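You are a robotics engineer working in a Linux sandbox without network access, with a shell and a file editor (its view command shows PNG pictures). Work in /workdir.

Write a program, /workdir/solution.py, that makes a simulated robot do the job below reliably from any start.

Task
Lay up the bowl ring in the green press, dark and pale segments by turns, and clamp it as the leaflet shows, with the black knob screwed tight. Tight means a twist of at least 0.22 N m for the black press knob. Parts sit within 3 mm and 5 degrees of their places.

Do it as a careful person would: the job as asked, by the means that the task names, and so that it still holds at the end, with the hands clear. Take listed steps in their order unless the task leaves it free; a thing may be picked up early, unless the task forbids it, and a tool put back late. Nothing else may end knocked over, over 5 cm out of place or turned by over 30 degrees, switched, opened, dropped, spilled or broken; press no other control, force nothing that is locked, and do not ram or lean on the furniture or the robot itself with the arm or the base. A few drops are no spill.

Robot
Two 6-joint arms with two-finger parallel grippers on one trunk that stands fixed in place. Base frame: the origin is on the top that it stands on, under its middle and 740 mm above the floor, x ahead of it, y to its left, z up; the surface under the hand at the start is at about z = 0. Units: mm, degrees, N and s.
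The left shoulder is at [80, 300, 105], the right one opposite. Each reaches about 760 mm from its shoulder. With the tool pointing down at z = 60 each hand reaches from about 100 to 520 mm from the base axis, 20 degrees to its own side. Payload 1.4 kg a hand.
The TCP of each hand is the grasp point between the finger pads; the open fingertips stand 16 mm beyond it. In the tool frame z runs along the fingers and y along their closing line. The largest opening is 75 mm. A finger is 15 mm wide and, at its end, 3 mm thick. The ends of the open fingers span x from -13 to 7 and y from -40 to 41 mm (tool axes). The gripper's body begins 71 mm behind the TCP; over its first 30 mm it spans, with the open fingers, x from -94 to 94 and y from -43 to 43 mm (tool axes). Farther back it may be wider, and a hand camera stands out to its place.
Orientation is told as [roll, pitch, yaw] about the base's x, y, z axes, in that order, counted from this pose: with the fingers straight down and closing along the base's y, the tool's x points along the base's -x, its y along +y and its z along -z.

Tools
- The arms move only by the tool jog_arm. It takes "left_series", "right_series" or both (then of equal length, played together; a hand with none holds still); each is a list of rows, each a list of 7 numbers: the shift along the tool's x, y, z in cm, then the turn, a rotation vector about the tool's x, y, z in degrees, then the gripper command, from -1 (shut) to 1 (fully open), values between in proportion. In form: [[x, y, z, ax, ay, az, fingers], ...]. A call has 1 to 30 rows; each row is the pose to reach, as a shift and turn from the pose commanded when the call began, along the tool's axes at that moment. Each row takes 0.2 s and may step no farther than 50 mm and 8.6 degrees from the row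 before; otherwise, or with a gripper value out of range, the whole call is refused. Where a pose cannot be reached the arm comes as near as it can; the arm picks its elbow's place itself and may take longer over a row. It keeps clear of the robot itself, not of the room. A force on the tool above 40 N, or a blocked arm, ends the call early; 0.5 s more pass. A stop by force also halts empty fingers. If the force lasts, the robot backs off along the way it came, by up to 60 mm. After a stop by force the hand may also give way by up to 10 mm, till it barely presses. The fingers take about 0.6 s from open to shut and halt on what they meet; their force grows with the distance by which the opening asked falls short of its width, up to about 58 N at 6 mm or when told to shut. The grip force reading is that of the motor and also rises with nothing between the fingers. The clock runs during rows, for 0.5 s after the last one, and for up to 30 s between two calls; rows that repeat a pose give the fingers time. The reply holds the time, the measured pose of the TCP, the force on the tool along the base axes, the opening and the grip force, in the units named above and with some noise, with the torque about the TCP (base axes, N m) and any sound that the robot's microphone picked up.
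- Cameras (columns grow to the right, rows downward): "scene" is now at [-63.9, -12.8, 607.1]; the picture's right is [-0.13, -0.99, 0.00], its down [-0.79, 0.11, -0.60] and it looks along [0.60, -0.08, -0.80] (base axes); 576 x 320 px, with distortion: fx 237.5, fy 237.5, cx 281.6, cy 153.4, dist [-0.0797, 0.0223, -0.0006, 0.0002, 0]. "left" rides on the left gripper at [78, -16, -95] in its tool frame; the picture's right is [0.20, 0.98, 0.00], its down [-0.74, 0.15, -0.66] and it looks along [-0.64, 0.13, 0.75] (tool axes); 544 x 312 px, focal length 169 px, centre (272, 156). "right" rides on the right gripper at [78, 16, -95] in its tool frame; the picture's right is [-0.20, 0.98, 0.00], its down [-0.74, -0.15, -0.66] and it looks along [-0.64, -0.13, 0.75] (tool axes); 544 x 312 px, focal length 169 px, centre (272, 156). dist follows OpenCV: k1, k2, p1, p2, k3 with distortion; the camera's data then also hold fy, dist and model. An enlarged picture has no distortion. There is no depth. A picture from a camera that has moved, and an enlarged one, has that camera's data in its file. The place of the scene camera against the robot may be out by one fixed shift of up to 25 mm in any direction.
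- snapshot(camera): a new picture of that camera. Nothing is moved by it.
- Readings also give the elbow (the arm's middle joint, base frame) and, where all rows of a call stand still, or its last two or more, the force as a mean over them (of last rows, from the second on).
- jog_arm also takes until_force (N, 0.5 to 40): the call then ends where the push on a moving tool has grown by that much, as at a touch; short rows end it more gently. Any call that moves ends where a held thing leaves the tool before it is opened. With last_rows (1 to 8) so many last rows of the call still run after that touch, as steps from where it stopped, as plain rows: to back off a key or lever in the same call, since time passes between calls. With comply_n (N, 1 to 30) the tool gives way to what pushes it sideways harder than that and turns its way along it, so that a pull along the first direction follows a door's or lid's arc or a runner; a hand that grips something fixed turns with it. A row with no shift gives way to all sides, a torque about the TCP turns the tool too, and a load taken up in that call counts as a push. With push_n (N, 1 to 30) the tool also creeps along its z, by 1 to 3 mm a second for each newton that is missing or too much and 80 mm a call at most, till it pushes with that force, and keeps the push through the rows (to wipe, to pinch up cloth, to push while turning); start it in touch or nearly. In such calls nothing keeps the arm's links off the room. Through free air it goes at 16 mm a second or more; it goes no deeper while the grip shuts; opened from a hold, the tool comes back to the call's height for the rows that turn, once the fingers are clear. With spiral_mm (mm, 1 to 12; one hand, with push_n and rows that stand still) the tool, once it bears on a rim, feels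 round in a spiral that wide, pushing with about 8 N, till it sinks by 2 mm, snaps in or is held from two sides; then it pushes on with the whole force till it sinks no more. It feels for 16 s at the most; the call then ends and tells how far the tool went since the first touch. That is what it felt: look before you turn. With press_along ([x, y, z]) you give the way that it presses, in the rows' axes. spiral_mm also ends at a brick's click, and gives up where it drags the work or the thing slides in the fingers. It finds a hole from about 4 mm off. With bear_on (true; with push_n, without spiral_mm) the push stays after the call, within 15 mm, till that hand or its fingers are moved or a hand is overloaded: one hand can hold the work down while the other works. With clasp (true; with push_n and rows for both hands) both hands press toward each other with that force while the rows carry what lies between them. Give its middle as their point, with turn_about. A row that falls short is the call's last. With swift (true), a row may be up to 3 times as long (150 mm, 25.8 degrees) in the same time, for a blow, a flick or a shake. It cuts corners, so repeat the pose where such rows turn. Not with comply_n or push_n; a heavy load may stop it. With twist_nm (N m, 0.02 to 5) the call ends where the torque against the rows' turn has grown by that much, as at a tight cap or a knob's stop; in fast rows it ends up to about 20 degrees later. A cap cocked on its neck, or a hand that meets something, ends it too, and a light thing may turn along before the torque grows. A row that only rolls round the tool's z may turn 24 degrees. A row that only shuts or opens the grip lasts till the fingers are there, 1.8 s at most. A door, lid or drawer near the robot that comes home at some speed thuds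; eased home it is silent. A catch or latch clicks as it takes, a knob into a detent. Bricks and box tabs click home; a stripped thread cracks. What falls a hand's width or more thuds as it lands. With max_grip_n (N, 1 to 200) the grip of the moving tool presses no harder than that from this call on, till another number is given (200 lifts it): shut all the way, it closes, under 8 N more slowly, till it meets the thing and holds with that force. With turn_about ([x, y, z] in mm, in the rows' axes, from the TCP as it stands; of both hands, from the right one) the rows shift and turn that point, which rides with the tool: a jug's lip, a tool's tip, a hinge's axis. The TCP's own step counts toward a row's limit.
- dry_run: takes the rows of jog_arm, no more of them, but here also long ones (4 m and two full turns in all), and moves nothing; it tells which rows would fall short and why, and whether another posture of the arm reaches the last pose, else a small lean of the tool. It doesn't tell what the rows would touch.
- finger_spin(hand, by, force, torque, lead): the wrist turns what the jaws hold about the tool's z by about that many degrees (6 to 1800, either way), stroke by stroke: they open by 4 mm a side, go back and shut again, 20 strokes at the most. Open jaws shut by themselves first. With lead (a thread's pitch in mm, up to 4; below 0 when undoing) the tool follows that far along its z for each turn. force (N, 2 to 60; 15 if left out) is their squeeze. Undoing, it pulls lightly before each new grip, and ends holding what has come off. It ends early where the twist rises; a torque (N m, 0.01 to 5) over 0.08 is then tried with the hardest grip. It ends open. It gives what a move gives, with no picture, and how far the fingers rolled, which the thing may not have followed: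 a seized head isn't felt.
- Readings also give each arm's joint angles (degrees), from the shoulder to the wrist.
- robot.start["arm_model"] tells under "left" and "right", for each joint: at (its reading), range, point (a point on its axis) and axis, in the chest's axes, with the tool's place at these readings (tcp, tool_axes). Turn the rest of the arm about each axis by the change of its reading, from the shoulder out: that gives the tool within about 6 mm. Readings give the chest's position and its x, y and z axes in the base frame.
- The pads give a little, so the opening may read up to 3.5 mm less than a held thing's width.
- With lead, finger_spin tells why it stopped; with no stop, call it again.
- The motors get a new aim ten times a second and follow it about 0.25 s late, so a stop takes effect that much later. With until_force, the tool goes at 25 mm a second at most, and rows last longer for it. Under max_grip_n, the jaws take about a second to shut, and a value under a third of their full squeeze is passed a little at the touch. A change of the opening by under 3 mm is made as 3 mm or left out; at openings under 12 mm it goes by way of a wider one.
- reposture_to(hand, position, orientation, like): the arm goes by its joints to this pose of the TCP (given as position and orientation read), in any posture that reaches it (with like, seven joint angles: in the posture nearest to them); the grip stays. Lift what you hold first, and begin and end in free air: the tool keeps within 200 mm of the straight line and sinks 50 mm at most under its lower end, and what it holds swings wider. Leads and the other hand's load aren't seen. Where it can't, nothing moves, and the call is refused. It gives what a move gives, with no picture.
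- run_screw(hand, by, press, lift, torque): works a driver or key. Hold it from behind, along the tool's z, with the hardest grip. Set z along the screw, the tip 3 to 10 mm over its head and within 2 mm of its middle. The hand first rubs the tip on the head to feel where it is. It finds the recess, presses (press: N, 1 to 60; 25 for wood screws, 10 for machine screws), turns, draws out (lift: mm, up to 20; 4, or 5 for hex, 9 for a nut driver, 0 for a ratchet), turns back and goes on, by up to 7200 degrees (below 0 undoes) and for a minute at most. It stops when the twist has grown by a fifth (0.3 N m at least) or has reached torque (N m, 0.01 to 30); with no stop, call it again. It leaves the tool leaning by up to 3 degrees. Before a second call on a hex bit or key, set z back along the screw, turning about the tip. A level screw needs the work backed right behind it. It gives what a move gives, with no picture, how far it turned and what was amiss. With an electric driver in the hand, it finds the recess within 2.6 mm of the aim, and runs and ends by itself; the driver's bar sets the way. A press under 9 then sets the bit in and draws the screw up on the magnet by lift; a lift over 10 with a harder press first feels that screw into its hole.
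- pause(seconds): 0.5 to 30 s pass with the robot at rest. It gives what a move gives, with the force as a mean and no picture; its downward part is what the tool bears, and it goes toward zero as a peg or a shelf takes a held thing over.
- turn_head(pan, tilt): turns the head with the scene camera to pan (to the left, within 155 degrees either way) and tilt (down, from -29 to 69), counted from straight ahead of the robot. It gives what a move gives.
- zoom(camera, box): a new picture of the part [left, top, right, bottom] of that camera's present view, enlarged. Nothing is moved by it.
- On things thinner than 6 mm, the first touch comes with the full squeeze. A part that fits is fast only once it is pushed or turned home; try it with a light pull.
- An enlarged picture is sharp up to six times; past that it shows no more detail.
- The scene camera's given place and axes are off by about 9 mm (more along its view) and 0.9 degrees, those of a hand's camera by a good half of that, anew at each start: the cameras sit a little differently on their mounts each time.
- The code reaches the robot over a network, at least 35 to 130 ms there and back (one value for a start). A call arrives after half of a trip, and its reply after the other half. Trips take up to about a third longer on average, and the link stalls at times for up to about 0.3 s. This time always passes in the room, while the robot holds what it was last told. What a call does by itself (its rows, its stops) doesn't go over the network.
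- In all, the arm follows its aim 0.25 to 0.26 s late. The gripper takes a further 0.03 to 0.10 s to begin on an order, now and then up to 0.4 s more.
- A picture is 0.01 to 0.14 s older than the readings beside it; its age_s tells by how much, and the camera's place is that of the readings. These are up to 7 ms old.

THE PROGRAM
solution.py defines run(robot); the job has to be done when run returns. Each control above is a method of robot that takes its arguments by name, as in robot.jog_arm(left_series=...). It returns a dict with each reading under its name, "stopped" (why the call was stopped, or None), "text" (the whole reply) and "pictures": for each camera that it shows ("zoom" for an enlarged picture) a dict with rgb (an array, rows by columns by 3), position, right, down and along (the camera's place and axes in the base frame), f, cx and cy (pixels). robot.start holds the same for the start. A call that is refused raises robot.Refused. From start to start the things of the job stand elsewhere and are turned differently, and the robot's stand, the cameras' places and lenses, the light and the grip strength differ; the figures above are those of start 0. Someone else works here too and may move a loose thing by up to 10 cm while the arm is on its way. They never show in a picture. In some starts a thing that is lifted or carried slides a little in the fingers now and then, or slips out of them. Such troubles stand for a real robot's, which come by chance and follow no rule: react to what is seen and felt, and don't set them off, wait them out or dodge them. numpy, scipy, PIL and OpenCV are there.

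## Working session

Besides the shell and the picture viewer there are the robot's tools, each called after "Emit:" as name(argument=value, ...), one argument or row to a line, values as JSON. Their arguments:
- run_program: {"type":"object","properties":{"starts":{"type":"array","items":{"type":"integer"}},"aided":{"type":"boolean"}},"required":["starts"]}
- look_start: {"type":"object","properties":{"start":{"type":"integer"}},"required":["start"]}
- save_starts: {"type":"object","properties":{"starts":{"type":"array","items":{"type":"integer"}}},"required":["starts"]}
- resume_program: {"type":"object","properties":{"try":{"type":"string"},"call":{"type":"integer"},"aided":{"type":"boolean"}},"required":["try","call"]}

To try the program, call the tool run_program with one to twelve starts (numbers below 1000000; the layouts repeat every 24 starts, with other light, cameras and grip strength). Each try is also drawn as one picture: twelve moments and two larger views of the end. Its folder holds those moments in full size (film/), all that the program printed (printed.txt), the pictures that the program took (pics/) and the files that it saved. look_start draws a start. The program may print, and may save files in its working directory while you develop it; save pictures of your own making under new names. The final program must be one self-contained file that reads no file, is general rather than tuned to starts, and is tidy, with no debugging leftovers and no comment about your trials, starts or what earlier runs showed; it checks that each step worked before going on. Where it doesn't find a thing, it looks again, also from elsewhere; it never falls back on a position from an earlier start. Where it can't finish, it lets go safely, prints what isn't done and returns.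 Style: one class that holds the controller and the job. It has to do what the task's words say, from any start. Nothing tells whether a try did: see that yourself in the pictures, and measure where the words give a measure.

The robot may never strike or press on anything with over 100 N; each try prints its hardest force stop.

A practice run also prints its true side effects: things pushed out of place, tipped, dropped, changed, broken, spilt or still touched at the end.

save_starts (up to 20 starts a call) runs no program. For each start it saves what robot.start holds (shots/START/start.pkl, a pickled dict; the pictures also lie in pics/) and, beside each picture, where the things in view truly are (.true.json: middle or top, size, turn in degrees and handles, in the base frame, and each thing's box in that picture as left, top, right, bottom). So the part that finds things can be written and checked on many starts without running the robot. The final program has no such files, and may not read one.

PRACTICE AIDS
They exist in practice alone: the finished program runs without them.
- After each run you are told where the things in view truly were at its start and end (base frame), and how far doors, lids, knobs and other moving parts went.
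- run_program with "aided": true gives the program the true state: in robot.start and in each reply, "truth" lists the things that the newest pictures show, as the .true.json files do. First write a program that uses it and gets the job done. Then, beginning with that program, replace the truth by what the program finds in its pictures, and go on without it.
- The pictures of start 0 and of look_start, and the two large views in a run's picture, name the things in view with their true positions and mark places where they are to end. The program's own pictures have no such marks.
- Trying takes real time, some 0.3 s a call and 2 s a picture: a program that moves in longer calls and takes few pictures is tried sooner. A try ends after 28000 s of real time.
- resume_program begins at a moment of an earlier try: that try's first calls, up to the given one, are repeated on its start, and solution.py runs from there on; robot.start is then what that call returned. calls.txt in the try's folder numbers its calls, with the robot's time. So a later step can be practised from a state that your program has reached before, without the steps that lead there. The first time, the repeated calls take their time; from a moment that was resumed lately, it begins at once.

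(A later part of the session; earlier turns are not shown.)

```bash
cd /workdir && cat src/30_vision.py
```

```text
# --------------------------------------------------------------------------------------- pictures

GAMMA = 2.2


def chroma(rgb):
    """Per pixel: the log ratios of red to green and of green to blue."""
    level = np.log(cv2.GaussianBlur(rgb.astype(np.float32), (0, 0), 0.9) + 6)
    return level[..., :2] - level[..., 1:]


def white_point(rgb):
    """The chroma that bright grey surfaces have in this camera."""
    samples = chroma(rgb)[(rgb.mean(2) > 110) & (rgb.max(2) < 245)]
    white = np.zeros(2)
    for width in (0.15, 0.08, 0.05, 0.03, 0.03):
        near = samples[abs(samples - white).max(1) < width]
        white = np.median(near, 0) if len(near) else white
    return white


def camera_pose(picture):
    axes = np.c_[picture['right'], picture['down'], picture['along']]
    return pose(Rotation.from_matrix(axes).as_matrix(), picture['position'])


def make_view(picture, T, white):
    """A picture taken from pose T. `blockers` are the (solid, pose) known to stand in its way."""
    rgb = picture['rgb'].astype(np.float32)
    red, yellow = np.moveaxis(chroma(rgb) - white, -1, 0).astype(np.float32)
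    tone = np.log(rgb + 15)
    return Record(T=T, f=picture['f'], centre=np.array([picture['cx'], picture['cy']]) - 0.5, rgb=rgb,
                  size=np.array(rgb.shape[1::-1]), red=red, yellow=yellow, blockers=[], colours={},
                  grey=cv2.GaussianBlur(rgb.mean(2), (0, 0), 0.9), free=np.ones(rgb.shape[:2], np.uint8),
                  light=np.exp(GAMMA * tone), tone=tone - cv2.GaussianBlur(tone, (0, 0), 6))  # without soft shadows


def colour_map(view, kind):
    """How much each pixel has the colour of that kind of thing, from 0 to 1."""
    if kind not in view.colours:
        view.colours[kind] = colour_rule(view, kind)
    return view.colours[kind]


def colour_rule(view, kind):
    red, yellow = view.red, view.yellow
    warmth, gold = yellow + red, yellow - red
    if kind == 'dark':
        return ramp(warmth, 0.1, 0.25) * ramp(warmth, 1.1, 0.9) * ramp(gold, 0.01, -0.03)
    if kind == 'pale':
        return ramp(warmth, 0.05, 0.1) * ramp(gold, 0, 0.025) * ramp(gold, 0.17, 0.13) * ramp(yellow, 0.33, 0.27)
    if kind == 'collar':
        return ramp(gold, 0.13, 0.2) * ramp(yellow, 0.12, 0.22) * ramp(warmth, 0.05, 0.2)
    if kind == 'knob':
        neutral = ramp(abs(warmth), 0.3, 0.18) * ramp(abs(gold), 0.2, 0.1)
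        width = int(20 * view.f * max(-view.T[2, 2], 0.4) / view.T[2, 3]) | 1
        black = neutral * ramp(view.grey, 100, 55)  # a sheen may grey its top, but not its rim and bore
        return np.minimum(cv2.morphologyEx(black, cv2.MORPH_CLOSE, np.ones((width, width))), neutral * ramp(view.grey, 150, 120))
    if kind == 'press':
        return ramp(gold, 0.15, 0.3) * ramp(red, -0.05, -0.15)
    if kind == 'board':
        return ramp(warmth, -0.08, -0.2) * ramp(gold, 0.2, 0.12)
    return ramp(warmth, -0.28, -0.16) * ramp(warmth, 0.08, 0.03) * ramp(gold, 0.15, 0.1)  # it greys the board's blue


def project(view, points):
    seen = moved(inv(view.T), points)
    return seen[..., :2] / np.maximum(seen[..., 2:], 1) * view.f + view.centre


def point_at(view, pixels, height):
    """The points at a given height that show at the given pixels."""
    rays = (pixels - view.centre) / view.f @ view.T[:3, :2].T + view.T[:3, 2]
    return view.T[:3, 3] + rays * (height - view.T[2, 3]) / np.minimum(rays[..., 2:], -0.02)


def sample(image, pixels):
    pixels = pixels.astype(np.float32)
    return cv2.remap(image, pixels[..., 0], pixels[..., 1], cv2.INTER_LINEAR, borderMode=cv2.BORDER_REPLICATE)


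def from_above(view, image, middle, size, cell, height):
    """An image as a map of the level plane at a given height, and the point that each cell shows."""
    x, y = (np.arange(-half, half + 1, cell) for half in np.broadcast_to(size, 2) / 2)
    points = np.stack(np.broadcast_arrays(middle[0] + x[:, None], middle[1] + y, height), -1)
    pixels = project(view, points)
    return sample(image.astype(np.float32), pixels) * ((pixels >= 0) & (pixels < view.size)).all(-1), points


def fill(image, outlines):
    for corners in outlines:
        cv2.fillConvexPoly(image, cv2.convexHull((corners * 8).astype(np.int32)), 1, shift=3)
    return image


def silhouette(view, things):
    """The pixels that the (solid, pose) cover."""
    return fill(np.zeros(view.size[::-1], np.uint8),
                [project(view, moved(T, corners)) for solid, T in things for corners in solid.pieces])


def hidden(planes, eye, points, swell):
    """Whether a convex piece, grown by `swell`, lies between the eye and each point."""
    start = planes[:, :3] @ eye + planes[:, 3] - swell
    slope = (points - eye) @ planes[:, :3].T
    cross = -start / np.where(slope == 0, 1e-9, slope)
    return np.where(slope < 0, cross, 0).max(1) < np.where(slope < 0, 1, cross).min(1).clip(None, 1)


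def visible_edges(view, solid, T):
    """The edge points of a solid that show: their indices, and which of them lie on its outline."""
    eye = moved(inv(T), view.T[None, :3, 3])[0]
    front_a = (solid.face_a * (eye - solid.points)).sum(1) > 0
    front_b = (solid.face_b * (eye - solid.points)).sum(1) > 0
    pixels = project(view, moved(T, solid.points))
    index = np.flatnonzero(((front_a ^ front_b) | front_a & front_b & solid.sharp)
                           & ((pixels > 3) & (pixels < view.size - 4)).all(1))
    for number, planes in enumerate(solid.hulls):
        index = index[~hidden(planes, eye, solid.points[index], -0.2) | (solid.piece[index] == number)]
    for other, place in view.blockers:
        local = inv(place)
        for planes in other.hulls:
            points = moved(local @ T, solid.points[index])
            index = index[~hidden(planes, moved(local, view.T[None, :3, 3])[0], points, 1.0 if other is FINGER else -0.3)]
    return index, (front_a ^ front_b)[index]


def edge_evidence(view, solid, T, offsets, colour):
    """Look across each visible edge point, at the offsets in pixels, for a matching edge.

    With a colour map it is the outline of that colour that counts, else any sharp change of tone.
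    Returns the strength at each offset and how each point moves with the pose.
    """
    index, outline = visible_edges(view, solid, T)
    if colour is not None:
        index = index[outline]
    if len(index) < 8:
        return None
    points = moved(T, solid.points[index])
    pixels = project(view, points)
    along = unit(project(view, points + 0.01 * solid.along[index] @ T[:3, :3].T) - pixels)
    across = along[:, ::-1] * [1, -1]
    seen = moved(inv(view.T), points)
    gain = (np.c_[across, -(across * seen[:, :2]).sum(1) / seen[:, 2]] * view.f / seen[:, 2:]) @ view.T[:3, :3].T
    outward = np.sign((gain * ((solid.face_a + solid.face_b)[index] @ T[:3, :3].T)).sum(1, keepdims=True) + 1e-9)
    across, gain = across * outward, gain * outward
    line = pixels[:, None] + offsets[:, None] * across[:, None]
    image = colour if colour is not None else view.tone if offsets[-1] > 2.9 else view.light
    profile = sum(sample(image, line + s * along[:, None]) for s in (-1.2, 0, 1.2)) / 3
    if image is view.light:  # blur leaves an edge in its place only in linear light
        profile /= GAMMA * profile.mean(1, keepdims=True)
    slope = np.gradient(profile, offsets, axis=1)
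    if colour is None:
        strength = np.clip(norm(slope, axis=2) - 0.015, 0, None) ** 2
        strength /= strength.max(1, keepdims=True) + 0.05 ** 2
    else:
        strength = np.clip(-slope * 3, 0, None)
    return strength, np.c_[gain, np.radians(np.cross(points - T[:3, 3], gain))]


def fit_pose(views, solid, guess, spread, searches, colour=None, axes=np.eye(3), start=None):
    """Move a solid from a guessed pose till its edges lie on those in one picture or several.

    `spread` is the uncertainty of the guess (shift and turn along `axes`), `searches` how many
    pixels each round looks to either side. The result has the pose, its information matrix, the
    count of visible edge points and the share of them that was found.
    """
    frame = np.kron(np.eye(2), axes)
    prior = frame @ np.diag(1.0 / np.square(spread)) @ frame.T
    fit = Record(T=guess if start is None else start, information=prior, support=0.0, count=0)
    for search in searches:
        step = max(0.5, search / 16)
        offsets = np.arange(-search, search + 0.1, step)
        evidence = list(filter(None, (edge_evidence(view, solid, fit.T, offsets, colour) for view in np.atleast_1d(views))))
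        if not evidence:
            return Record(T=fit.T, information=prior, support=0.0, count=0)
        strength, J = map(np.vstack, zip(*evidence))
        pull, change = prior @ difference(guess, fit.T), np.zeros(6)
        for width in np.geomspace(search / 2, max(0.8, step * 1.2), 7):
            vote = strength * np.exp(-0.5 * ((offsets - (J @ change)[:, None]) / width) ** 2) * step
            total = vote.sum(1)
            weighted = J.T * total / (total + 0.35) / max(width, 1) ** 2
            fit.information = weighted @ J + prior
            change = solve(fit.information, weighted @ (vote @ offsets / (total + 1e-9)) + pull)
        fit.T, fit.count, fit.support = nudged(fit.T, change), len(total), np.minimum(total / 0.9, 1).mean()
    return fit


def fit_held(view, kind, tool, held):
    """Fit a part in the fingers. The pads hold it square and centred, but it may have slid or swung between them."""
    solid, guess, axes = SOLIDS[kind], tool @ held, tool[:3, :3]
    mm, spread, fits = view.f / norm(guess[:3, 3] - view.T[:3, 3]), [5, 1.2, 5, 0.8, 10, 0.8], []
    for x, z, pitch in [(0, 0, 0), (5, 0, 0), (-5, 0, 0), (0, 5, 0), (0, -4, 0), (0, 0, 14), (0, 0, -14)]:
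        start = nudged(guess, np.r_[axes @ [x, 0, z], pitch * axes[:, 1]])
        if solid is SEGMENT and not x:
            start = fit_pose(view, solid, guess, spread, [6 * mm, 2 * mm], colour_map(view, kind), axes, start).T
        searches = [search * mm for search in ((1, 0.7) if solid is SEGMENT and not x else (4, 2, 0.8))]
        fits.append(fit_pose(view, solid, guess, spread, searches + [2.5, 2.5], None, axes, start))
        if fits[-1].support > 0.85:
            break
    return max(fits, key=lambda fit: fit.support)


def overlap(view, solid, T, colour):
    """How well a solid covers a patch of its colour: 1 at best, less for gaps in it or spill round it."""
    inside = silhouette(view, [(solid, T)])
    width = int(3 * view.f / norm(T[:3, 3] - view.T[:3, 3])) + 1
    halo = (cv2.dilate(inside, np.ones((2 * width + 1,) * 2, np.uint8)) - inside) * view.free
    inside = inside * view.free
    return (colour * inside).sum() / (inside.sum() + 2 * (colour * halo).sum() + 1)


def match_guesses(view, solid, near, colour):
    """A solid's guessed attitudes, each at its best place near a point, in order of how well they match.

    The picture is turned into a 64-cell window that faces the point. Each attitude is drawn in 40
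    cells, as its area and as its edges in four directions, and slid over that window.
    """
    eye, cell = view.T[:3, 3], solid.radius / 17
    along = unit(near - eye)
    right = unit(np.cross(view.T[:3, 1], along))
    window = Record(T=pose(np.c_[right, np.cross(along, right), along], eye), f=norm(near - eye) / cell,
                    centre=np.array([19.5, 19.5]), size=np.array([99, 99]), blockers=[])
    grid = (np.stack(np.meshgrid(np.arange(192), np.arange(192)), -1) - 95.5) * cell / 3
    pixels = project(view, near + grid @ window.T[:3, :2].T)
    known = sample(view.free, pixels) * ((pixels >= 0) & (pixels < view.size)).all(-1)
    down, across = np.gradient(cv2.GaussianBlur(sample(view.tone, pixels), (0, 0), 0.8), axis=(0, 1))
    slopes = np.stack([norm(x * down - y * across, axis=2) for x, y in polygon(1, 8)[:4]], -1)
    edges = ramp(slopes.max(2), 0.025, 0.07)[..., None] * (slopes / (slopes.max(2, keepdims=True) + 1e-6)) ** 8
    edges = np.minimum(2.2 * cv2.GaussianBlur(edges * known[..., None], (0, 0), 2.5), 1)
    patch = np.dstack([edges, (2 * sample(colour, pixels) - 1) * known]).reshape(64, 3, 64, 3, 5).mean((1, 3))
    shifts = np.lib.stride_tricks.sliding_window_view(patch.astype(np.float32), (40, 40, 5)).reshape(625, -1)
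    poses = shift(near) @ solid.guesses
    drawn = np.zeros((len(poses), 40, 40, 5), np.float32)
    for T, drawing in zip(poses, drawn):
        index = visible_edges(window, solid, T)[0]
        column, row = np.round(project(window, moved(T, solid.points[index]))).astype(int).clip(0, 39).T
        x, y = (solid.along[index] @ T[:3, :3].T @ window.T[:3, :2]).T
        drawing[row, column, np.round(np.arctan2(y, x) * 4 / np.pi).astype(int) % 4] = 1
        drawing /= drawing.sum()
        drawing[..., 4] = fill(np.zeros((40, 40), np.uint8), [project(window, moved(T, piece)) for piece in solid.pieces])
    drawn[..., 4] *= 0.6 / drawn[..., 4].sum((1, 2)).mean()
    scores = drawn.reshape(len(poses), -1) @ shifts.T
    rows, columns = np.divmod(scores.argmax(1), 25)
    poses[:, :3, 3] += (np.c_[columns, rows] - 12) * cell @ window.T[:3, :2].T
    return poses[np.argsort(-scores.max(1))]


GOOD_MERIT = {'dark': 1.7, 'pale': 1.65, 'plate': 1.45, 'collar': 1.55, 'knob': 1.45}


def is_level(T):
    return abs(T[..., 2, :3]).max(-1) > 0.999


def refit(view, kind, guess, lean=None):
    """Fit a part that lies within a few mm of a guess; its `merit` is about 2 at best."""
    solid, colour = SOLIDS[kind], colour_map(view, kind)
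    mm = view.f / norm(guess[:3, 3] - view.T[:3, 3])
    lean = lean or (0.7 if is_level(guess) else 12)
    spread = [8, 8, 5, lean, lean, 12]
    start = fit_pose(view, solid, guess, spread, [max(3, 4 * mm)], colour if solid is SEGMENT else None).T
    fit = fit_pose(view, solid, guess, spread, [max(3, 2.5 * mm), max(2.5, 1.2 * mm), 2.5], start=start)
    fit.overlap = overlap(view, solid, fit.T, colour)
    fit.merit = 0.7 * fit.overlap + 1.3 * fit.support + 0.06 * is_level(fit.T)
    return fit


def best_pose(view, kind, near):
    """The pose that best explains a part seen near a point."""
    poses = match_guesses(view, SOLIDS[kind], near, colour_map(view, kind))
    level = dict.fromkeys([np.flatnonzero(poses[:, 2, 2] > 0.999)[0], *np.flatnonzero(is_level(poses))[:3]])
    fits = [refit(view, kind, poses[i]) for i in level] + [refit(view, kind, T, 12) for T in poses[:7]]
    return max(fits, key=lambda fit: fit.merit)
```

```bash
cd /workdir && cat src/40_grips.py src/60_plan.py
```

```text
# ------------------------------------------------------------------------------------------ grips

TIP = 16.0  # from the TCP to the fingertips
BODY = make_solid([prism([[-99, -48], [25, -48], [25, 48], [-99, 48]], -200, -68),
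                   prism([[25, -35], [97, -35], [97, 35], [25, 35]], -130, -76)], 14)


def pinches(kind, T):
    """The lines along which a part can be pinched, in its own frame.

    Each is (direction, a point on it, width, where that point may lie on the pad: x and depths
    behind the fingertip, whether the part can go to its place in that grip).
    """
    if SOLIDS[kind] is SEGMENT:
        ends = [(Y, 4 * X, 48.4, -1, (2, -1), False)] if abs(T[2, 0]) > 0.7 else []
        return [(X, 0 * X, 22, -4, (0, -2.5), True), (Z, 0 * X, 22, -4, (1, -2), False)] + ends
    if kind == 'knob':
        return ([(np.r_[way, 0], 4 * Z, 39.9, -4, (12, 9, 6), True) for way in polygon(1, 6, 30)[:3]]
                + [(np.r_[way, 0], 4 * Z, 44, -2, (9, 6), False) for way in polygon(1, 6)[:3]])
    level = unit(np.cross(T[2, :3], Z) + 1e-6 * X)
    diameters = [turn(angle * Z)[:3, :3] @ level for angle in range(0, 180, 15)]
    if kind == 'plate':
        return [(way, 4 * Z, 2 * HUB_RADIUS, -1, (5, 2, 0), True) for way in diameters]
    if abs(T[2, 2]) > 0.8:
        return [(way, 0 * X, 26, 0, (3, 1, -1), True) for way in diameters]
    return [(way, 0 * X, 26, -1, (6, 3, 0), False) for way in diameters] + [(Z, 0 * X, 10, -2, (3, 0, -4), False)]


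def grips(kind, T):
    """Arrays of ways to take a part at pose T: `tool` as the fingers shut, `held` the part's pose in
    the tool once they have turned it square to the pads, `width`, `final` and `cost`."""
    found = []
    pitch, roll = (a.ravel() for a in np.meshgrid(np.arange(-42, 43, 3.5), [0, -10, 10, -20, 20]))
    for direction, point, width, x, depths, final in pinches(kind, T):
        across = T[:3, :3] @ direction
        if abs(across[2]) > 0.72:
            continue
        down = unit(across[2] * across - Z)
        for y in (across, -across):
            square = pose(np.c_[np.cross(y, down), y, down], moved(T, point[None])[0]) @ turn(pitch[:, None] * Y)
            for rank, depth in enumerate(depths):
                back = shift([-x, 0, depth - TIP])
                tool = square @ turn(roll[:, None] * X) @ back
                cost = (tilt(-tool[:, :3, 2]) / 30) ** 2 + (roll / 8) ** 2 + 0.3 * rank
                use = np.flatnonzero((roll == 0) | (kind != 'plate'))
                found += [(tool[use], inv(square[use] @ back) @ T, np.full(len(use), width),
                           np.full(len(use), final), cost[use])]
    return Record(**dict(zip(('tool', 'held', 'width', 'final', 'cost'), map(np.concatenate, zip(*found)))))


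def resting_attitudes(kind, T):
    """The attitudes in which a part may be set down: (attitude, cost, the lean from which it
    still falls into it). The one in which it goes to its place is free of cost."""
    if SOLIDS[kind] is SEGMENT:
        return [(np.eye(4), 0, 30), (turn(180 * X), 0, 30), (turn(90 * Y), 20, 25), (turn(-90 * Y), 20, 25)]
    if kind == 'collar':
        return [(np.eye(4), 0, 42), (turn(180 * X), 0, 42)]
    if kind == 'knob':
        return [(np.eye(4), 0, 24)] + [(turn(90 * X) @ spin, 20, 20) for spin in spins(360, 60)]
    return [(np.eye(4), 0, 0)]


def lowest(solid, T):
    return min(moved(T, piece)[..., 2].min() for piece in solid.pieces)


def distance_to(things, points):
    """The least distance from some points to any of the (solid, pose), up to 40 mm."""
    least = 40.0
    for solid, T in things:
        near = points[norm(points - T[:3, 3], axis=1) < solid.radius + least]
        if len(near):
            local = moved(inv(T), near)
            least = min(least, *(outside(planes, local).min() for planes in solid.hulls))
    return least


    # --------------------------------------------------------------------------------- planning

    @staticmethod
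    def _strain(joints):
        """A cost for postures near the end of a joint's range; infinite beyond it."""
        room = leeway(joints)
        return np.where(room > 0.5, (np.maximum(0, 7 - room) / 4) ** 2, np.inf)

    def _pick_check(self, part, ways):
        """A function that tells for a grip's number how wide to open, and what its tightness costs."""
        known = {}

        def check(i):
            if i not in known:
                known[i] = None, np.inf
                for gap, cost in ((18, 0), (10, 1.5)):
                    room = min(self._room(ways.tool[i] @ shift(-back * Z), ways.width[i] + gap) for back in (0, 12))
                    if room > 1:
                        known[i] = ways.width[i] + gap, cost + max(0, 3 - room) / 2
                        break
            return known[i]

        return check

    @staticmethod
    def _cheapest(costs, extra_cost):
        """The index and cost of the best choice, where a further cost is dear to work out."""
        best = None, np.inf
        for flat in np.argsort(costs, axis=None)[:400]:
            index = np.unravel_index(flat, costs.shape)
            if not costs[index] < best[1] - 0.2:
                break
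            cost = costs[index] + extra_cost(*index)
            best = (index, cost) if cost < best[1] else best
        return best

    def _tools_at(self, kind, place, held):
        """The tool's poses that have a held part at its place: one for each way the part fits there."""
        ways = [np.eye(4), turn(180 * X)] if SOLIDS[kind] is SEGMENT else spins(360, 15)
        tools = np.array([place @ way @ inv(held) for way in ways])
        if kind == 'collar':
            tools = np.where(tools[..., 2:3, 2:3] > 0, place @ turn(180 * X) @ inv(place) @ tools, tools)
        return tools

    def _place_costs(self, arm, kind, tools):
        """What it costs to reach the tool's poses at a place, and the way there from above."""
        rise = 12 if SOLIDS[kind] is SEGMENT else STUD_TOP + 12 - self._stack_height()
        costs = sum(self._strain(self._joints_for(arm, shift(up * Z) @ tools)) for up in (0, rise))
        return costs + (tilt(-tools[..., :3, 2]) / (8 if kind == 'knob' else 25)) ** 2

    def _plan_direct(self, arm, part, places):
        """The best grip in which an arm can take a part straight to one of the places, or None."""
        ways = grips(part.kind, part.T)
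        pick_joints = self._joints_for(arm, ways.tool)
        pick_costs = ways.cost + self._strain(pick_joints)
        use = np.flatnonzero(ways.final & np.isfinite(pick_costs))
        places = [place for place in places if all(norm((other.T - place)[:2, 3]) > 30 for other in self.loose if other is not part)]
        if not len(use) or not places:
            return None
        tools = np.array([self._tools_at(part.kind, place, ways.held[use]) for place in places])
        wrist = self._joints_for(arm, tools)[..., 5] - pick_joints[use, 5]
        here = abs(pick_joints[use] - arm.joints).max(1) * (not arm.parked)
        costs = pick_costs[use] + self._place_costs(arm, part.kind, tools) + (abs(wrist) + here) / 250
        check = self._pick_check(part, ways)

        def tightness(place, way, i):
            cost = check(use[i])[1]
            room = self._room(tools[place, way, i], ways.width[use[i]] + 6, ignore=part) if cost < np.inf else 0
            return cost + (max(0, 3 - room) if room > 1 else np.inf)

        index, cost = self._cheapest(costs, tightness)
        if index is None:
            return None
        i = use[index[2]]
        return Record(arm=arm, part=part, tool=ways.tool[i], held=ways.held[i], width=ways.width[i],
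                      opening=check(i)[0], place=places[index[0]], cost=cost)

    def _free_spots(self, part):
        """Some well spread points on the board where a part can be set down, handy for the main arm."""
        radius = SOLIDS[part.kind].radius
        x, y = (np.arange(-half, half, 15) for half in BOARD_SIZE / 2 - radius - 12)
        points = moved(self.board, np.stack(np.broadcast_arrays(x[:, None], y, BOARD_TOP), -1).reshape(-1, 3))
        others = [(other.T, SOLIDS[other.kind].radius) for other in self.loose if other is not part]
        if part.kind != 'plate' and self.plate_rest is not None:
            others.append((self.plate_rest, 60))
        gap = np.min([norm(points[:, :2] - T[:2, 3], axis=1) - size - radius
                      for T, size in others + [(self.press, PRESS_RADIUS)]], 0)
        reach = norm(points[:, :2] - SHOULDER[self.main.side][:2], axis=1)
        costs = (np.maximum(0, 40 - gap) / 15) ** 2 + (np.maximum(0, abs(reach - 320) - 90) / 40) ** 2 \
            + norm(points - part.T[:3, 3], axis=1) / 400 + np.where(gap < 4, np.inf, 0)
        spots = []
        while len(spots) < 8 and costs.min() < np.inf:
            spots.append((points[costs.argmin()], costs.min()))
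            costs[norm(points - spots[-1][0], axis=1) < 50] = np.inf
        return spots

    def _rest_tools(self, arm, part, held):
        """For each way of holding a part, the poses of the tool that set it down on free spots, with
        their costs and the poses in which the part then comes to rest: arrays by grip and choice."""
        solid, spots = SOLIDS[part.kind], self._free_spots(part)
        attitudes, bonus, limits = map(np.array, zip(*resting_attitudes(part.kind, part.T)))
        tools = attitudes[:, None] @ inv(held)
        slant = tilt(-tools[..., :3, 2])
        lean = np.clip((slant - 20) * 0.7, 0, limits[:, None])  # the part falls the rest of the way
        costs = bonus[:, None] + 1.5 * (lean / (limits[:, None] + 1)) ** 2 + ((slant - lean) / 30) ** 2
        best = np.where(slant - lean < 42, costs, np.inf).argmin(0), np.arange(len(held))
        costs = np.where(slant - lean < 42, costs, np.inf)[best]
        leaning = turn(lean[best][:, None] * unit(np.cross(Z, tools[best][:, :3, 2]))) @ attitudes[best[0]]
        stand, final = (shift(np.outer([-lowest(solid, T) for T in poses], Z)) @ poses
                        for poses in (leaning, attitudes[best[0]]))
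        bases = np.array([shift(spot) @ spin for spot, _ in spots for spin in spins(360, 15)]).reshape(-1, 4, 4)
        tools, final = bases @ (stand @ inv(held))[:, None], bases @ final[:, None]
        costs = costs[:, None] + np.repeat([cost for _, cost in spots], 24) + self._strain(self._joints_for(arm, tools))
        if solid is SEGMENT:  # lying across the main arm's reach, it can be taken either way round
            costs += 4 * (final[..., :2, 1] * unit(final[..., :2, 3] - SHOULDER[self.main.side][:2])).sum(-1) ** 2
        return tools, costs, final

    def _plan_rest(self, arm, part, held, widths, costs, wrists):
        """Among several grips, each with its cost so far and its wrist angle, the best to set a part down
        from: its number, the tool's pose there, the pose in which the part comes to rest, and the cost."""
        tools, rest_costs, final = self._rest_tools(arm, part, held)
        costs = costs[:, None] + rest_costs + abs(self._joints_for(arm, tools)[..., 5] - wrists[:, None]) / 250
        if len(held) > 1:
            costs[costs > np.sort(costs)[:, 7:8]] = np.inf

        def tightness(i, choice):
            room = self._room(tools[i, choice], widths[i] + 14, ignore=part)
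            return max(0, 4 - room) / 2 if room > 1 else np.inf

        index, cost = self._cheapest(costs, tightness)
        return index and (index[0], tools[index], final[index], cost)

    def _plan_transfer(self, arm, part):
        """The best way for an arm to set a part down upright and handy, or nearer to that, or None."""
        ways = grips(part.kind, part.T)
        pick_joints = self._joints_for(arm, ways.tool)
        pick_costs = ways.cost + self._strain(pick_joints) + abs(pick_joints - arm.joints).max(1) / 100 * (not arm.parked)
        check = self._pick_check(part, ways)
        use = np.array([i for i in np.argsort(pick_costs)[:300] if pick_costs[i] < np.inf and check(i)[0]], int)
        rest = len(use) and self._plan_rest(arm, part, ways.held[use], ways.width[use],
                                            pick_costs[use] + [check(i)[1] for i in use], pick_joints[use, 5])
        if not rest:
            return None
        i = use[rest[0]]
        return Record(arm=arm, part=part, tool=ways.tool[i], held=ways.held[i], width=ways.width[i],
                      opening=check(i)[0], place=None, cost=rest[3] + 6 + 2 * self.transfers)

    def _plan(self, parts, places):
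        """What to do next: take one of the parts to a place or, if none can go there yet, rearrange one."""
        plans = [plan for part in parts if (plan := self._plan_direct(self.main, part, places))]
        if not plans or min(plan.cost for plan in plans) > 7 + 2 * self.transfers:
            for part in parts:
                for arm in self.arms:
                    if plan := self._plan_transfer(arm, part):
                        plan.cost += 1.5 * (arm is not self.main) + 0.5 * arm.parked
                        plans.append(plan)
        return min(plans, key=lambda plan: plan.cost, default=None)

    def _stack_height(self):
        """The top of what lies in the press."""
        return PRESS_FLOOR + 22 + sum({'plate': 24, 'collar': 10}.get(part.kind, 0) for part in self.placed)

    def _places(self, kind):
        """The free places for a kind of part. Dark segments take every other side of the decagon."""
        if SOLIDS[kind] is not SEGMENT:
            return [self.press @ shift((self._stack_height() - lowest(SOLIDS[kind], np.eye(4))) * Z)]
        places = [self.press @ turn(36 * side * Z) @ shift([RING_RADIUS, 0, PRESS_FLOOR + 11])
                  for side in range(kind == 'pale', 10, 2)]
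        return [place for place in places if all(norm(place[:3, 3] - part.T[:3, 3]) > 15 for part in self.placed)]
```

```bash
cd /workdir && cat src/50_class.py
```

```text
# ---------------------------------------------------------------------------------------- the job

FRICTION = np.array([0.4, 1.0, 0.95, 0.8, 0.85, 0.65])  # by how much each joint trails its aim, at 300 mm reach
SAG = np.array([0, 0.2, 0.12, 0, 0, 0])
# A flick of the aim by more than so many times the friction moves a resting joint by a share of the excess.
FLICK_THRESHOLD, FLICK_SHARE = np.array([3, 1.85, 1.8, 1.5, 1.45, 1.8]), np.array([0.6, 0.6, 0.55, 0.35, 0.35, 0.35])
SHOULDER_JOINT = np.eye(6)[1]
AIM_RANGE = JOINT_RANGE + [-1.4, 1.4]
TIGHTENING = 0.58  # N m as read: the 0.22 asked for, the wrist's friction and a margin
# Uncertainty of an arm's model: joint zeros, the camera on its mount, the base in the world, sag.
MODEL_SPREAD = np.array([2.5] * 6 + [3] * 3 + [0.5] * 3 + [20] * 2 + [0.5] * 2)


class BowlRingJob:
    """The controller of both arms and the job. A step that has to start afresh raises
    InterruptedError; one that cannot be done raises RuntimeError."""

    def __init__(self, robot):
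        self.robot = robot
        self.lenses = robot.start['pictures']
        self.white = {name: white_point(picture['rgb']) for name, picture in self.lenses.items()}
        self.arms = [self._new_arm(side) for side in SHOULDER]
        self.main = self.board = self.press = self.head = None
        self.loose = []  # parts that lie about: kind, T, seen (by a hand camera)
        self.placed = []  # parts in the press: kind, T
        self.plate_rest = None  # where the plate lay at first, on its two strips
        self.transfers = 0  # how often a part was rearranged since the last one was placed

    def _new_arm(self, side):
        reading = self.robot.start
        tool = self._read_pose(side, reading)
        arm = Record(side=side, mount=inv(tool) @ camera_pose(self.lenses[side]), model=np.zeros(len(MODEL_SPREAD)),
                     sightings=[], fix=np.eye(4), grip=75.0, load=None, in_step=False, parked=False)
        self._read(arm, reading)
        arm.aim = arm.joints
        return arm

    # ------------------------------------------------------------------------- where an arm is

    @staticmethod
    def _read_pose(side, reading):
        attitude = Rotation.from_euler('xyz', reading[side + '_orientation'], degrees=True)
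        return pose(attitude.as_matrix() @ DOWN, reading[side + '_position'])

    def _read(self, arm, reading):
        """Take the joint angles from a reply, sharpened by the finer reading of the tool's position."""
        joints = np.array(reading[arm.side + '_joint angles'])[[0, 1, 3, 4, 5, 6]]
        if arm.side == 'left':
            joints = joints * [-1, 1, 1, 1, -1, -1] + [0, 0, 0, 0, 180, 0]
        J = jacobian(lambda q: forward(arm.side, q), joints)
        miss = difference(self._read_pose(arm.side, reading), forward(arm.side, joints))
        arm.joints = joints + solve(J.T @ J + np.eye(6), J.T @ miss)
        arm.opening, arm.elbow = reading[arm.side + '_opening'], np.array(reading[arm.side + '_elbow'])
        arm.twist = reading[arm.side + '_wrist_torque'][2]

    @staticmethod
    def _joint_errors(joints, model):
        """How far the true joint angles are from the read ones: their zeros, and sag under the arm's weight."""
        upper, fore = np.sin(np.radians(np.cumsum(joints[..., 1:3], -1))).T
        return model[:6] + np.multiply.outer(model[14] * (upper.T + 0.6 * fore.T), np.eye(6)[1]) \
            + np.multiply.outer(model[15] * fore.T, np.eye(6)[2])

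    def _model_tool(self, arm, joints, model):
        return shift([*model[12:14], 0]) @ forward(arm.side, joints + self._joint_errors(joints, model))

    def _model_camera(self, arm, joints, model):
        return self._model_tool(arm, joints, model) @ nudged(arm.mount, model[6:12])

    def _tool(self, arm, joints=None):
        """The tool's pose in the world."""
        return arm.fix @ self._model_tool(arm, arm.joints if joints is None else joints, arm.model)

    def _joints_for(self, arm, T):
        true = inverse(arm.side, inv(arm.fix @ shift([*arm.model[12:14], 0])) @ T)
        return true - self._joint_errors(true - arm.model[:6], arm.model)

    def _learn(self, arm, camera, covariance):
        """Add a sighting of where the hand's camera truly is, and fit the arm's model to all of them."""
        J = jacobian(lambda q: self._model_camera(arm, q, arm.model), arm.joints)
        weight = inv(covariance + 0.15 ** 2 * J @ J.T)  # each joint has some play
        arm.sightings.append((arm.joints, camera, weight))
        joints, cameras, weights = map(np.array, zip(*arm.sightings))
        for _ in range(3):
            J = jacobian(lambda model: self._model_camera(arm, joints, model), arm.model)
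            miss = difference(cameras, self._model_camera(arm, joints, arm.model))[..., None]
            trust = 1 / (1 + miss.mT @ weights @ miss / 20 * (len(joints) > 3))
            weighted = trust * J.mT @ weights
            arm.model = arm.model + solve((weighted @ J).sum(0) + np.diag(MODEL_SPREAD ** -2),
                                          (weighted @ miss).sum(0)[:, 0] - arm.model / MODEL_SPREAD ** 2)
        arm.fix = camera @ inv(self._model_camera(arm, arm.joints, arm.model))

    # ----------------------------------------------------------------------------------- moving

    def _send(self, arm, aims):
        """Aim the joints at these angles, one row each."""
        for first in range(0, len(aims), 30):
            chunk = np.clip(aims[first:first + 30], *AIM_RANGE.T)
            steps = inv(forward(arm.side, arm.aim)) @ forward(arm.side, chunk)
            rows = np.c_[steps[:, :3, 3] / 10, turn_vector(steps), np.full(len(chunk), arm.grip / 37.5 - 1)]
            reply = self.robot.jog_arm(**{arm.side + '_series': rows.tolist()})
            self._read(arm, reply)
            arm.aim, arm.parked = chunk[-1], False
            if reply['stopped']:
                arm.aim, arm.in_step = arm.joints, False
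                raise InterruptedError(f'the {arm.side} arm {reply["stopped"]}')

    @staticmethod
    def _row_lengths(arm, aims):
        """The steps from aim to aim, as shares of the longest that a row may make."""
        poses = forward(arm.side, np.clip(aims, *AIM_RANGE.T))
        steps = difference(poses[1:], poses[:-1])
        return np.maximum(norm(steps[:, :3], axis=1) / 46, norm(steps[:, 3:], axis=1) / 8.25)

    def _steer(self, arm, aims, hold=0):
        """Aim the joints at these angles in turn, with rows put in between where a step is too long."""
        rows = [arm.aim]
        for aim in aims:
            between = np.array([rows[-1], aim])
            while self._row_lengths(arm, between).max() > 1:
                between = np.linspace(rows[-1], aim, len(between) + 1)
            rows += list(between[1:])
        self._send(arm, rows[1:] + rows[-1:] * hold)

    @staticmethod
    def _friction(arm, joints):
        """The shoulder's friction grows with the load on it."""
        reach = norm(forward(arm.side, joints)[:2, 3] - SHOULDER[arm.side][:2])
        return FRICTION + SHOULDER_JOINT * (reach / 300 - 1)

    def _follow(self, arm, path, hold=0):
        """Lead the joints through these angles, aiming ahead of each by its friction."""
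        aims, reached, way = [], arm.joints, np.zeros(6)
        for joints in path:
            moves = abs(joints - reached) > 0.25
            way, reached = np.where(moves, np.sign(joints - reached), way), np.where(moves, joints, reached)
            aims.append(reached + self._friction(arm, reached) * way - SAG)
        self._steer(arm, aims, hold)

    def _get_in_step(self, arm):
        """After a stop the robot's commanded pose is not known; set it anew, in free air."""
        if not arm.in_step:
            aim = np.clip(arm.joints, *JOINT_RANGE.T)
            T = forward(arm.side, aim)
            attitude = Rotation.from_matrix(T[:3, :3] @ DOWN).as_euler('xyz', degrees=True)
            reply = self.robot.reposture_to(hand=arm.side, position=T[:3, 3].tolist(), orientation=attitude.tolist())
            self._read(arm, reply)
            arm.aim, arm.in_step = aim, True

    def _settle(self, arm, goal, point, tolerance, tries=6):
        """Bring a point of the tool to where a pose of the tool has it, within (level, height, yaw).

        Friction leaves the joints a few tenths of a degree off; short flicks of the aim take that up.
        """
        weight, extra = 1 / np.array([tolerance[0], tolerance[0], tolerance[1], 1.5, 1.5, tolerance[2]]) ** 2, np.zeros(6)
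        for _ in range(tries):
            before, error = arm.joints, difference(goal @ point, self._tool(arm) @ point)
            if (np.array([norm(error[:2]), abs(error[2]), abs(error[5])]) < tolerance).all() and norm(error[3:5]) < 1.8:
                return True
            J = jacobian(lambda q: self._tool(arm, q) @ point, before)
            step = solve(J.T * weight @ J + 0.05 * np.eye(6), J.T * weight @ error)
            if abs(step).max() > 1.6:
                self._follow(arm, [before + step], hold=1)
                continue
            if abs(step[[0, 2]]).max() < 0.7:  # the wrist moves more finely than the base and the elbow
                step = solve(J.T * weight @ J + np.diag([1e4, 4, 1e4, 0.3, 0.3, 0.3]), J.T * weight @ error)
            threshold = FLICK_THRESHOLD * self._friction(arm, before) + extra
            flick = np.where(abs(step) > 0.05, np.sign(step) * threshold + step / FLICK_SHARE - SAG, 0)
            flick /= max(1, 1.02 * self._row_lengths(arm, [before, before + flick])[0])
            self._steer(arm, [before, before + flick, before])
            extra += 0.35 * ((arm.joints - before) * step < 0.25 * step ** 2) * (abs(step) > 0.1)
        return False

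    def _raised(self, arm, T, height, back=0):
        """The joint angles for a pose drawn back along the fingers and lifted. Where the wrist cannot
        keep the tool's attitude up there, the shoulder makes up the rest."""
        for share in (1, 0.5, 0.25, 0):
            joints = self._joints_for(arm, shift(share * height * Z) @ T @ shift(-share * back * Z))
            if leeway(joints) > 0:
                break
        return np.clip(joints, *JOINT_RANGE.T) + self._dip(arm, T, (share - 1) * (height + back))

    @staticmethod
    def _dip(arm, T, depth):
        """The change of the joints that lowers the tool from a pose by the shoulder alone."""
        return np.degrees(depth / (norm(T[:2, 3] - SHOULDER[arm.side][:2]) - 20)) * SHOULDER_JOINT

    def _glide(self, arm, goal, hold=0):
        """Move the tool in a straight line."""
        here = self._tool(arm)
        step = difference(goal, here)
        count = int(max(norm(step[:3]) / 10, norm(step[3:]) / 6)) + 1
        ends = arm.joints, self._raised(arm, shift(-20 * Z) @ goal, 20)
        share = np.arange(1, count + 1)[:, None] / count
        path = self._joints_for(arm, nudged(here, share * step))
        self._follow(arm, np.where(leeway(path)[:, None] > -0.5, path, ends[0] + share * (ends[1] - ends[0])), hold)

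    def _set_grip(self, arm, opening, rows=3):
        arm.grip = float(np.clip(opening, 0, 75))
        self._steer(arm, [arm.joints], hold=rows - 1)

    def _obstacles(self):
        return [(BOARD, self.board), (PRESS, self.press)] + [(SOLIDS[p.kind], p.T) for p in self.loose + self.placed]

    def _room(self, tool, opening, load=None, ignore=None):
        """How far the gripper at a pose, with a (solid, pose in the tool) as its load, is from all else."""
        hand = [(FINGER, tool @ finger) for finger in finger_poses(opening)] + [(BODY, tool)]
        hand += [(load[0], tool @ load[1])] if load else []
        points = np.vstack([moved(T, solid.points[::1 + len(solid.points) // 350]) for solid, T in hand])
        things = [thing for thing in self._obstacles() if ignore is None or thing[1] is not ignore.T]
        stud = self.press[:3, 3] + np.outer([STUD_TOP - 4, STUD_TOP - 20], Z)
        return min(points[:, 2].min(), distance_to(things, points), distance_to(hand, stud) - STUD_RADIUS,
                   self._room_behind(points))

    def _room_behind(self, points):
        """The leaflet and other people's things stand behind the board; no part of the hand goes there."""
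        local = moved(inv(self.board), points)
        return (BOARD_SIZE[0] / 2 + 40 + 0.15 * local[:, 2] - local[:, 0]).min()

    def _travel(self, arm, goal, hold=0):
        """Go to these joint angles through free air, the shoulder lifting the hand over what is in the way."""
        for other in self.arms:
            if other is not arm:
                self._park(other)
        self._get_in_step(arm)
        load = arm.load and (SOLIDS[arm.load.kind], arm.load.held)

        def room(joints):
            return self._room(self._tool(arm, joints), max(arm.opening, arm.grip), load)

        ends = self._tool(arm, np.linspace(arm.joints, goal, 9))
        steps = difference(ends[1:], ends[:-1])
        count = int(np.maximum(norm(steps[:, :3], axis=1) / 40, norm(steps[:, 3:], axis=1) / 7.5).sum()) + 1
        share = np.linspace(0, 1, count + 1)
        wanted = np.minimum(22, min(room(arm.joints), room(goal)) - 1 + 5 * np.minimum(share, 1 - share) * count)
        for tuck in (0, 8, 16):
            path = arm.joints + np.outer(share, goal - arm.joints) + tuck * np.outer(np.sin(np.pi * share), [0, -1, 1.2, 0, 0, 0])
            corners = moved(self._tool(arm, path), np.vstack([BODY.pieces[0], [0, 0, TIP]]))
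            if count < 3 or self._room_behind(corners[1:-1].reshape(-1, 3)) > min(10, wanted[0]):
                break
        lift = np.zeros(count + 1)
        for i in range(1, count):
            while lift[i] < 30 and room(path[i] - lift[i] * SHOULDER_JOINT) < wanted[i]:
                lift[i] += 2
        lift = (lift - 3 * np.maximum(abs(np.arange(count + 1)[:, None] - np.arange(count + 1)) - 1, 0)).max(1)
        path = list(path - np.outer(lift, SHOULDER_JOINT)) + [goal] * bool(lift[-1])
        self._follow(arm, path[0 if lift[0] else 1:], hold)

    def _park(self, arm):
        """Raise the arm and swing it out of the way of the other and of the scene camera."""
        if not arm.parked:
            self._get_in_step(arm)
            rest = np.array([60 if arm.side == 'left' else -60, -10, 85, 75, 90, 0])
            up = arm.joints + self._dip(arm, self._tool(arm), min(0, self._tool(arm)[2, 3] - 200)).clip(-40, 0)
            arm.grip = arm.grip if arm.load else 75.0
            self._steer(arm, [up, np.r_[(2 * up[0] + rest[0]) / 3, (up[1:] + 3 * rest[1:]) / 4], rest])
            arm.parked = True

    # ---------------------------------------------------------------------------------- looking

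    def _zoom(self, camera, T, points):
        """An enlarged picture that holds these points, from a camera at pose T."""
        lens = self.lenses[camera]
        size = np.array(lens['rgb'].shape[1::-1])
        flat = project(Record(T=T, f=1, centre=0), points).clip(-2, 2)
        square = np.minimum((flat ** 2).sum(1, keepdims=True), 1.5)
        k1, k2 = lens.get('dist', (0, 0))[:2]
        pixels = (flat * (1 + k1 * square + k2 * square ** 2) * lens['f'] + [lens['cx'], lens['cy']]).clip(0, size)
        half = size / 2 * np.clip((np.ptp(pixels, axis=0) / size).max(), 1 / 6, 0.98)
        middle = np.clip((pixels.min(0) + pixels.max(0)) / 2, half, size - half)
        box = np.round(np.r_[middle - half, middle + half]).astype(int).tolist()
        return self.robot.zoom(camera=camera, box=box)['pictures']['zoom']

    def _scene_view(self, points):
        picture = self._zoom('scene', self.head.fix @ self.head.T, points)
        view = make_view(picture, self.head.fix @ camera_pose(picture), self.white['scene'])
        for arm in self.arms:
            chain = np.array([SHOULDER[arm.side] * [1, 1, 0], SHOULDER[arm.side], arm.elbow,
                              *moved(self._tool(arm), np.array([WRIST, -30 * Z]))])
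            links = [(ends[:, None] + cylinder(40, -40, 40, 15, 8)).reshape(-1, 3) for ends in np.stack([chain[:-1], chain[1:]], 1)]
            view.free &= 1 - fill(np.zeros_like(view.free), [project(view, link) for link in links])
        return view

    def _hand_view(self, arm, points):
        """A picture of these points from the hand's camera, with its fingers masked."""
        mount = nudged(arm.mount, arm.model[6:12])
        picture = self._zoom(arm.side, self._tool(arm) @ mount, points)
        arm.joints = inverse(arm.side, camera_pose(picture) @ inv(arm.mount))
        view = make_view(picture, self._tool(arm) @ mount, self.white[arm.side])
        view.mount = mount
        view.blockers = [(FINGER, self._tool(arm) @ finger) for finger in finger_poses(arm.opening)]
        width = int(view.f / 45) * 2 + 1
        view.free = 1 - cv2.dilate(silhouette(view, view.blockers), np.ones((width, width), np.uint8))
        return view

    @staticmethod
    def _around(middle, radius):
        return middle + np.c_[polygon(radius, 12), np.zeros(12)]

    def _turn_head(self, pan, tilt):
        self.robot.turn_head(pan=float(pan), tilt=float(tilt))
        self.robot.pause(seconds=0.5)
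        picture = self.robot.snapshot(camera='scene')['pictures']['scene']
        self.head = Record(T=camera_pose(picture), fix=np.eye(4))

    def _find_board(self):
        """Find the press and its board with the scene camera, and level that camera on the board."""
        for pan in (0, -30, 30):
            self._turn_head(pan, 52)
            view = self._scene_view(self._around(np.array([380, 0, 0]), 900))
            green, points = from_above(view, colour_map(view, 'press'), (380, 0), (700, 1500), 4, PRESS_FLOOR)
            disc = cv2.getStructuringElement(cv2.MORPH_ELLIPSE, (45, 45)).astype(np.float32)
            cover = cv2.filter2D(green, -1, disc / disc.sum())
            if cover.max() > 0.7:
                press = points[cover > cover.max() - 0.03].mean(0)
                toward = press - self.head.T[:3, 3]
                self._turn_head(np.degrees(np.arctan2(toward[1], toward[0])), 52)
                if self._level_on_board(press * [1, 1, 0]):
                    return
        raise RuntimeError('the press and its board were not found')

    def _level_on_board(self, press):
        view = self._scene_view(press + np.array([[x, y, 0] for x in (-230, 280) for y in (-430, 430)]))
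        blue, points = from_above(view, colour_map(view, 'board'), press, (700, 1100), 3, BOARD_TOP)
        mask = cv2.morphologyEx((blue > 0.5).astype(np.uint8), cv2.MORPH_OPEN, np.ones((3, 3), np.uint8))
        count, labels = cv2.connectedComponents(cv2.morphologyEx(mask, cv2.MORPH_CLOSE, np.ones((7, 7), np.uint8)))
        if count < 2:
            return False
        middle, size, angle = cv2.minAreaRect(points[labels == np.bincount(labels[labels > 0]).argmax(), :2].astype(np.float32))
        guess = shift([*middle, 0]) @ turn(((angle + 90 * (size[0] > size[1]) + 90) % 180 - 90) * Z)
        spread = [20, 20, 20, 1.5, 1.5, 3]
        fit = fit_pose(view, BOARD, guess, spread, [20, 10, 4], colour_map(view, 'board'))
        fit = fit_pose(view, BOARD, guess, spread, [3, 2.5], start=fit.T)
        if fit.support < 0.5:
            return False
        self.board = shift(fit.T[:3, 3] * [1, 1, 0]) @ turn(turn_vector(fit.T)[2] * Z)
        self.head.fix = self.board @ inv(fit.T)
        press = moved(self.head.fix, press[None])[0] * [1, 1, 0]
        view = self._scene_view(self._around(press + 40 * Z, 150))
        fits = [self._fit_press(view, shift(press) @ turn(yaw * Z), [15, 15, 2, 0.3, 0.3, 6], 30) for yaw in (0, -12, 12)]
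        fit = max(fits, key=lambda result: result.support)
        self.press = shift(fit.T[:3, 3] * [1, 1, 0]) @ turn(turn_vector(fit.T)[2] * Z)
        return fit.support > 0.4

    def _fit_press(self, view, guess, spread, error):
        """Fit the press to a picture in which it may be off by `error` mm: its green outline, then its edges.

        Once the ring is laid and hides much of the press, the edges of what lies in it count too.
        """
        mm = view.f / norm(guess[:3, 3] - view.T[:3, 3])
        laid = not self._missing('pale') and all(part.checked for part in self.placed)
        contents = [(OPAQUE[part.kind], part.T) for part in self.placed]
        if laid:
            press = make_press([moved(inv(self.press) @ T, piece) for solid, T in contents for piece in solid.pieces])
        else:
            press, view = PRESS, Record(**vars(view) | {'blockers': view.blockers + contents})
        searches = [search * mm for search in (40, 20, 8, 3) if 4 * laid < search < 2 * error]
        start = fit_pose(view, PRESS_BASE, guess, spread, searches, colour_map(view, 'press')).T
        return fit_pose(view, press, guess, spread, [max(3, 3 * mm), max(3, 1.5 * mm), 2.5, 2.5], start=start)

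    def _sight_press(self, arm, view, error=4):
        """Correct the arm and the view by where the press shows. Tells whether it showed well enough."""
        fit = self._fit_press(view, self.press, [error] * 3 + [min(3, error / 4)] * 3, error)
        if fit.support < 0.45 or fit.count < 60:
            return False
        correction = self.press @ inv(fit.T)
        lever = np.eye(6)
        lever[:3, 3:] = np.radians(np.cross(np.eye(3), view.T[:3, 3] - fit.T[:3, 3])).T
        view.T = correction @ view.T
        view.blockers = [(solid, correction @ T) for solid, T in view.blockers]
        self._learn(arm, view.T, 4 * lever @ inv(fit.information) @ lever.T)
        return True

    def _viewpoints(self, arm, target, distance, margin):
        """The joint angles from which the hand's camera has a point in plain view, the most upright first."""
        ray = unit(arm.mount[:3, 2] - 0.2 * arm.mount[:3, 1])
        attitudes = np.array([lean @ spin @ pose(DOWN) for lean in leanings([15, 30, 45], 8) for spin in spins(360, 30)])
        tools = shift(target) @ attitudes @ shift(-arm.mount[:3, 3] - distance * ray)
        joints = self._joints_for(arm, tools)
        steep = tilt(-attitudes[:, :3, :3] @ ray)
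        return [joints[i] for i in np.flatnonzero((leeway(joints) > 2) & (steep < 62))
                if self._room(tools[i], 75) > margin]

    def _calibrate(self, arm):
        """Look at the press from several sides, which tells the errors of the arm and its camera."""
        target = self.press[:3, 3] + PRESS_FLOOR * Z
        for _ in range(10):
            if len(arm.sightings) >= (6 if arm is self.main else 4):
                return
            first = not arm.sightings
            for distance in (300, 360, 420) if first else (215, 270, 330, 400):
                choices = np.array(self._viewpoints(arm, target, distance, 35 if first else 25))
                if len(choices) > 8:
                    break
            been = np.array([sighting[0] for sighting in arm.sightings] + [arm.joints])
            novelty = norm((choices[:, None] - been) * [1, 1, 1, 1, 1.5, 0.5], axis=2).min(1)
            effort = abs(choices - arm.joints).max(1)
            arm.grip = 75.0
            self._travel(arm, choices[np.argmax(np.minimum(novelty, 45) - 0.1 * effort - first * abs(choices[:, 5]))], hold=4)
            error = 50 if first else 20 if len(arm.sightings) < 3 else 10
            self._sight_press(arm, self._hand_view(arm, self._around(target, PRESS_RADIUS + 1.3 * error)), error)
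        raise RuntimeError(f'the {arm.side} hand could not make out the press')

    def _ground(self, point):
        """The height of the table, the board or the press under a point."""
        if norm(point[:2] - self.press[:2, 3]) < PRESS_RADIUS:
            return PRESS_FLOOR + STEP_HEIGHT
        return BOARD_TOP * (abs(moved(inv(self.board), point[None])[0, :2]) < BOARD_SIZE / 2).all()

    def _missing(self, kind):
        return (5 if SOLIDS[kind] is SEGMENT else 1) - sum(part.kind == kind for part in self.placed)

    @staticmethod
    def _cover(view, part, width):
        """Leave the pixels of a known part, and some round them, out of the search."""
        outline = silhouette(view, [(OPAQUE[part.kind], part.T)])
        view.free &= 1 - cv2.dilate(outline, np.ones((width, width), np.uint8))

    @staticmethod
    def _shows(view, part):
        """Whether a part should be well in view, if it is where it is thought to be."""
        outline = silhouette(view, [(SOLIDS[part.kind], part.T)])
        pixel = project(view, part.T[None, :3, 3])[0]
        return (abs(pixel - view.size / 2) < view.size * 0.4).all() and view.free[outline > 0].mean() > 0.7

    def _spots(self, view, kind, middle, size):
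        """Yield the points at which a picture has patches of a kind's colour that nothing explains yet."""
        blur, least = {'plate': (30, 0.7), 'collar': (5, 0.55)}.get(kind, (7, 0.55))
        _, points = from_above(view, view.grey, middle, np.add(size, 4 * blur), 2, 24)
        local = moved(inv(self.board), points)[..., :2]
        allowed = (abs(points - middle)[..., :2] < np.array(size) / 2).all(-1) & (local[..., 0] < BOARD_SIZE[0] / 2 + 35)
        if kind == 'plate':
            allowed &= (abs(local) < BOARD_SIZE / 2 - 20).all(-1)
        for _ in range(8):
            cover = from_above(view, colour_map(view, kind) * view.free, middle, np.add(size, 4 * blur), 2, 24)[0]
            cover = cv2.GaussianBlur(cover, (0, 0), blur / 2) * allowed
            if cover.max() < least:
                return
            peak = points.reshape(-1, 3)[cover.argmax()]
            spot = points[(cover > 0.93 * cover.max()) & (norm(points - peak, axis=2) < 3 * blur)].mean(0)
            allowed &= norm(points - spot, axis=2) > 3 * blur
            height = self._ground(spot) + {'plate': 18, 'collar': 6}.get(kind, 12)
            yield point_at(view, project(view, spot[None]), height)[0]

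    def _search(self, view, middle, size, kinds, close):
        """Renew the list of loose parts in a patch of the table. `close` is true for a hand's view."""
        def note(kind, fit):
            self.loose = [part for part in self.loose if part.kind != kind or norm(part.T[:3, 3] - fit.T[:3, 3]) > 16]
            self.loose.append(Record(kind=kind, T=fit.T, merit=fit.merit, seen=close))
            self._cover(view, self.loose[-1], 3)

        view.blockers += [(BOARD, self.board @ shift(-Z))]
        if norm(middle[:2] - self.press[:2, 3]) < PRESS_RADIUS:
            view.blockers += [(PRESS, self.press)] + [(OPAQUE[part.kind], part.T) for part in self.placed]
        due = [part for part in self.loose if part.kind in kinds and self._shows(view, part)
               and (abs(part.T[:2, 3] - middle[:2]) < np.array(size) / 2).all()]
        self.loose = [part for part in self.loose if not any(part is other for other in due)]
        for part in self.placed + self.loose:
            self._cover(view, part, 7)
        for part in due:
            if part.seen or SOLIDS[part.kind] is SEGMENT:
                fit = refit(view, part.kind, part.T)
                if fit.merit > GOOD_MERIT[part.kind] + 0.1:
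                    note(part.kind, fit)
        for kind in filter(self._missing, kinds):
            for spot in self._spots(view, kind, middle, size):
                fit = best_pose(view, kind, spot)
                if fit.merit > GOOD_MERIT[kind] - 0.15 and fit.overlap > 0.4:
                    note(kind, fit)

    def _survey(self):
        """Find the loose parts with the scene camera, both arms out of its way."""
        for arm in self.arms:
            self._park(arm)
        self.loose = []
        size = np.array([245, 460])
        for x, y in np.ndindex(2, 2):
            middle = self.board[:3, 3] + [(x - 0.5) * size[0] - 30, (y - 0.5) * size[1], 0]
            corners = middle + np.array([[u, v, 20] for u in (-1, 1) for v in (-1, 1)]) * [*(size / 2 + 45), 1]
            self._search(self._scene_view(corners), middle, size + 10, SOLIDS, close=False)

    def _inspect(self, arm, middle, radius, kind):
        """Renew the loose parts round a point from where the hand now is."""
        view = self._hand_view(arm, self._around(middle, radius + 15))
        if arm.load:
            self._cover(view, Record(kind=arm.load.kind, T=self._tool(arm) @ arm.load.held), 25)
        kinds = [other for other in SOLIDS if other != 'plate' or kind == 'plate']
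        self._search(view, middle, (2 * radius,) * 2, kinds, close=True)
```

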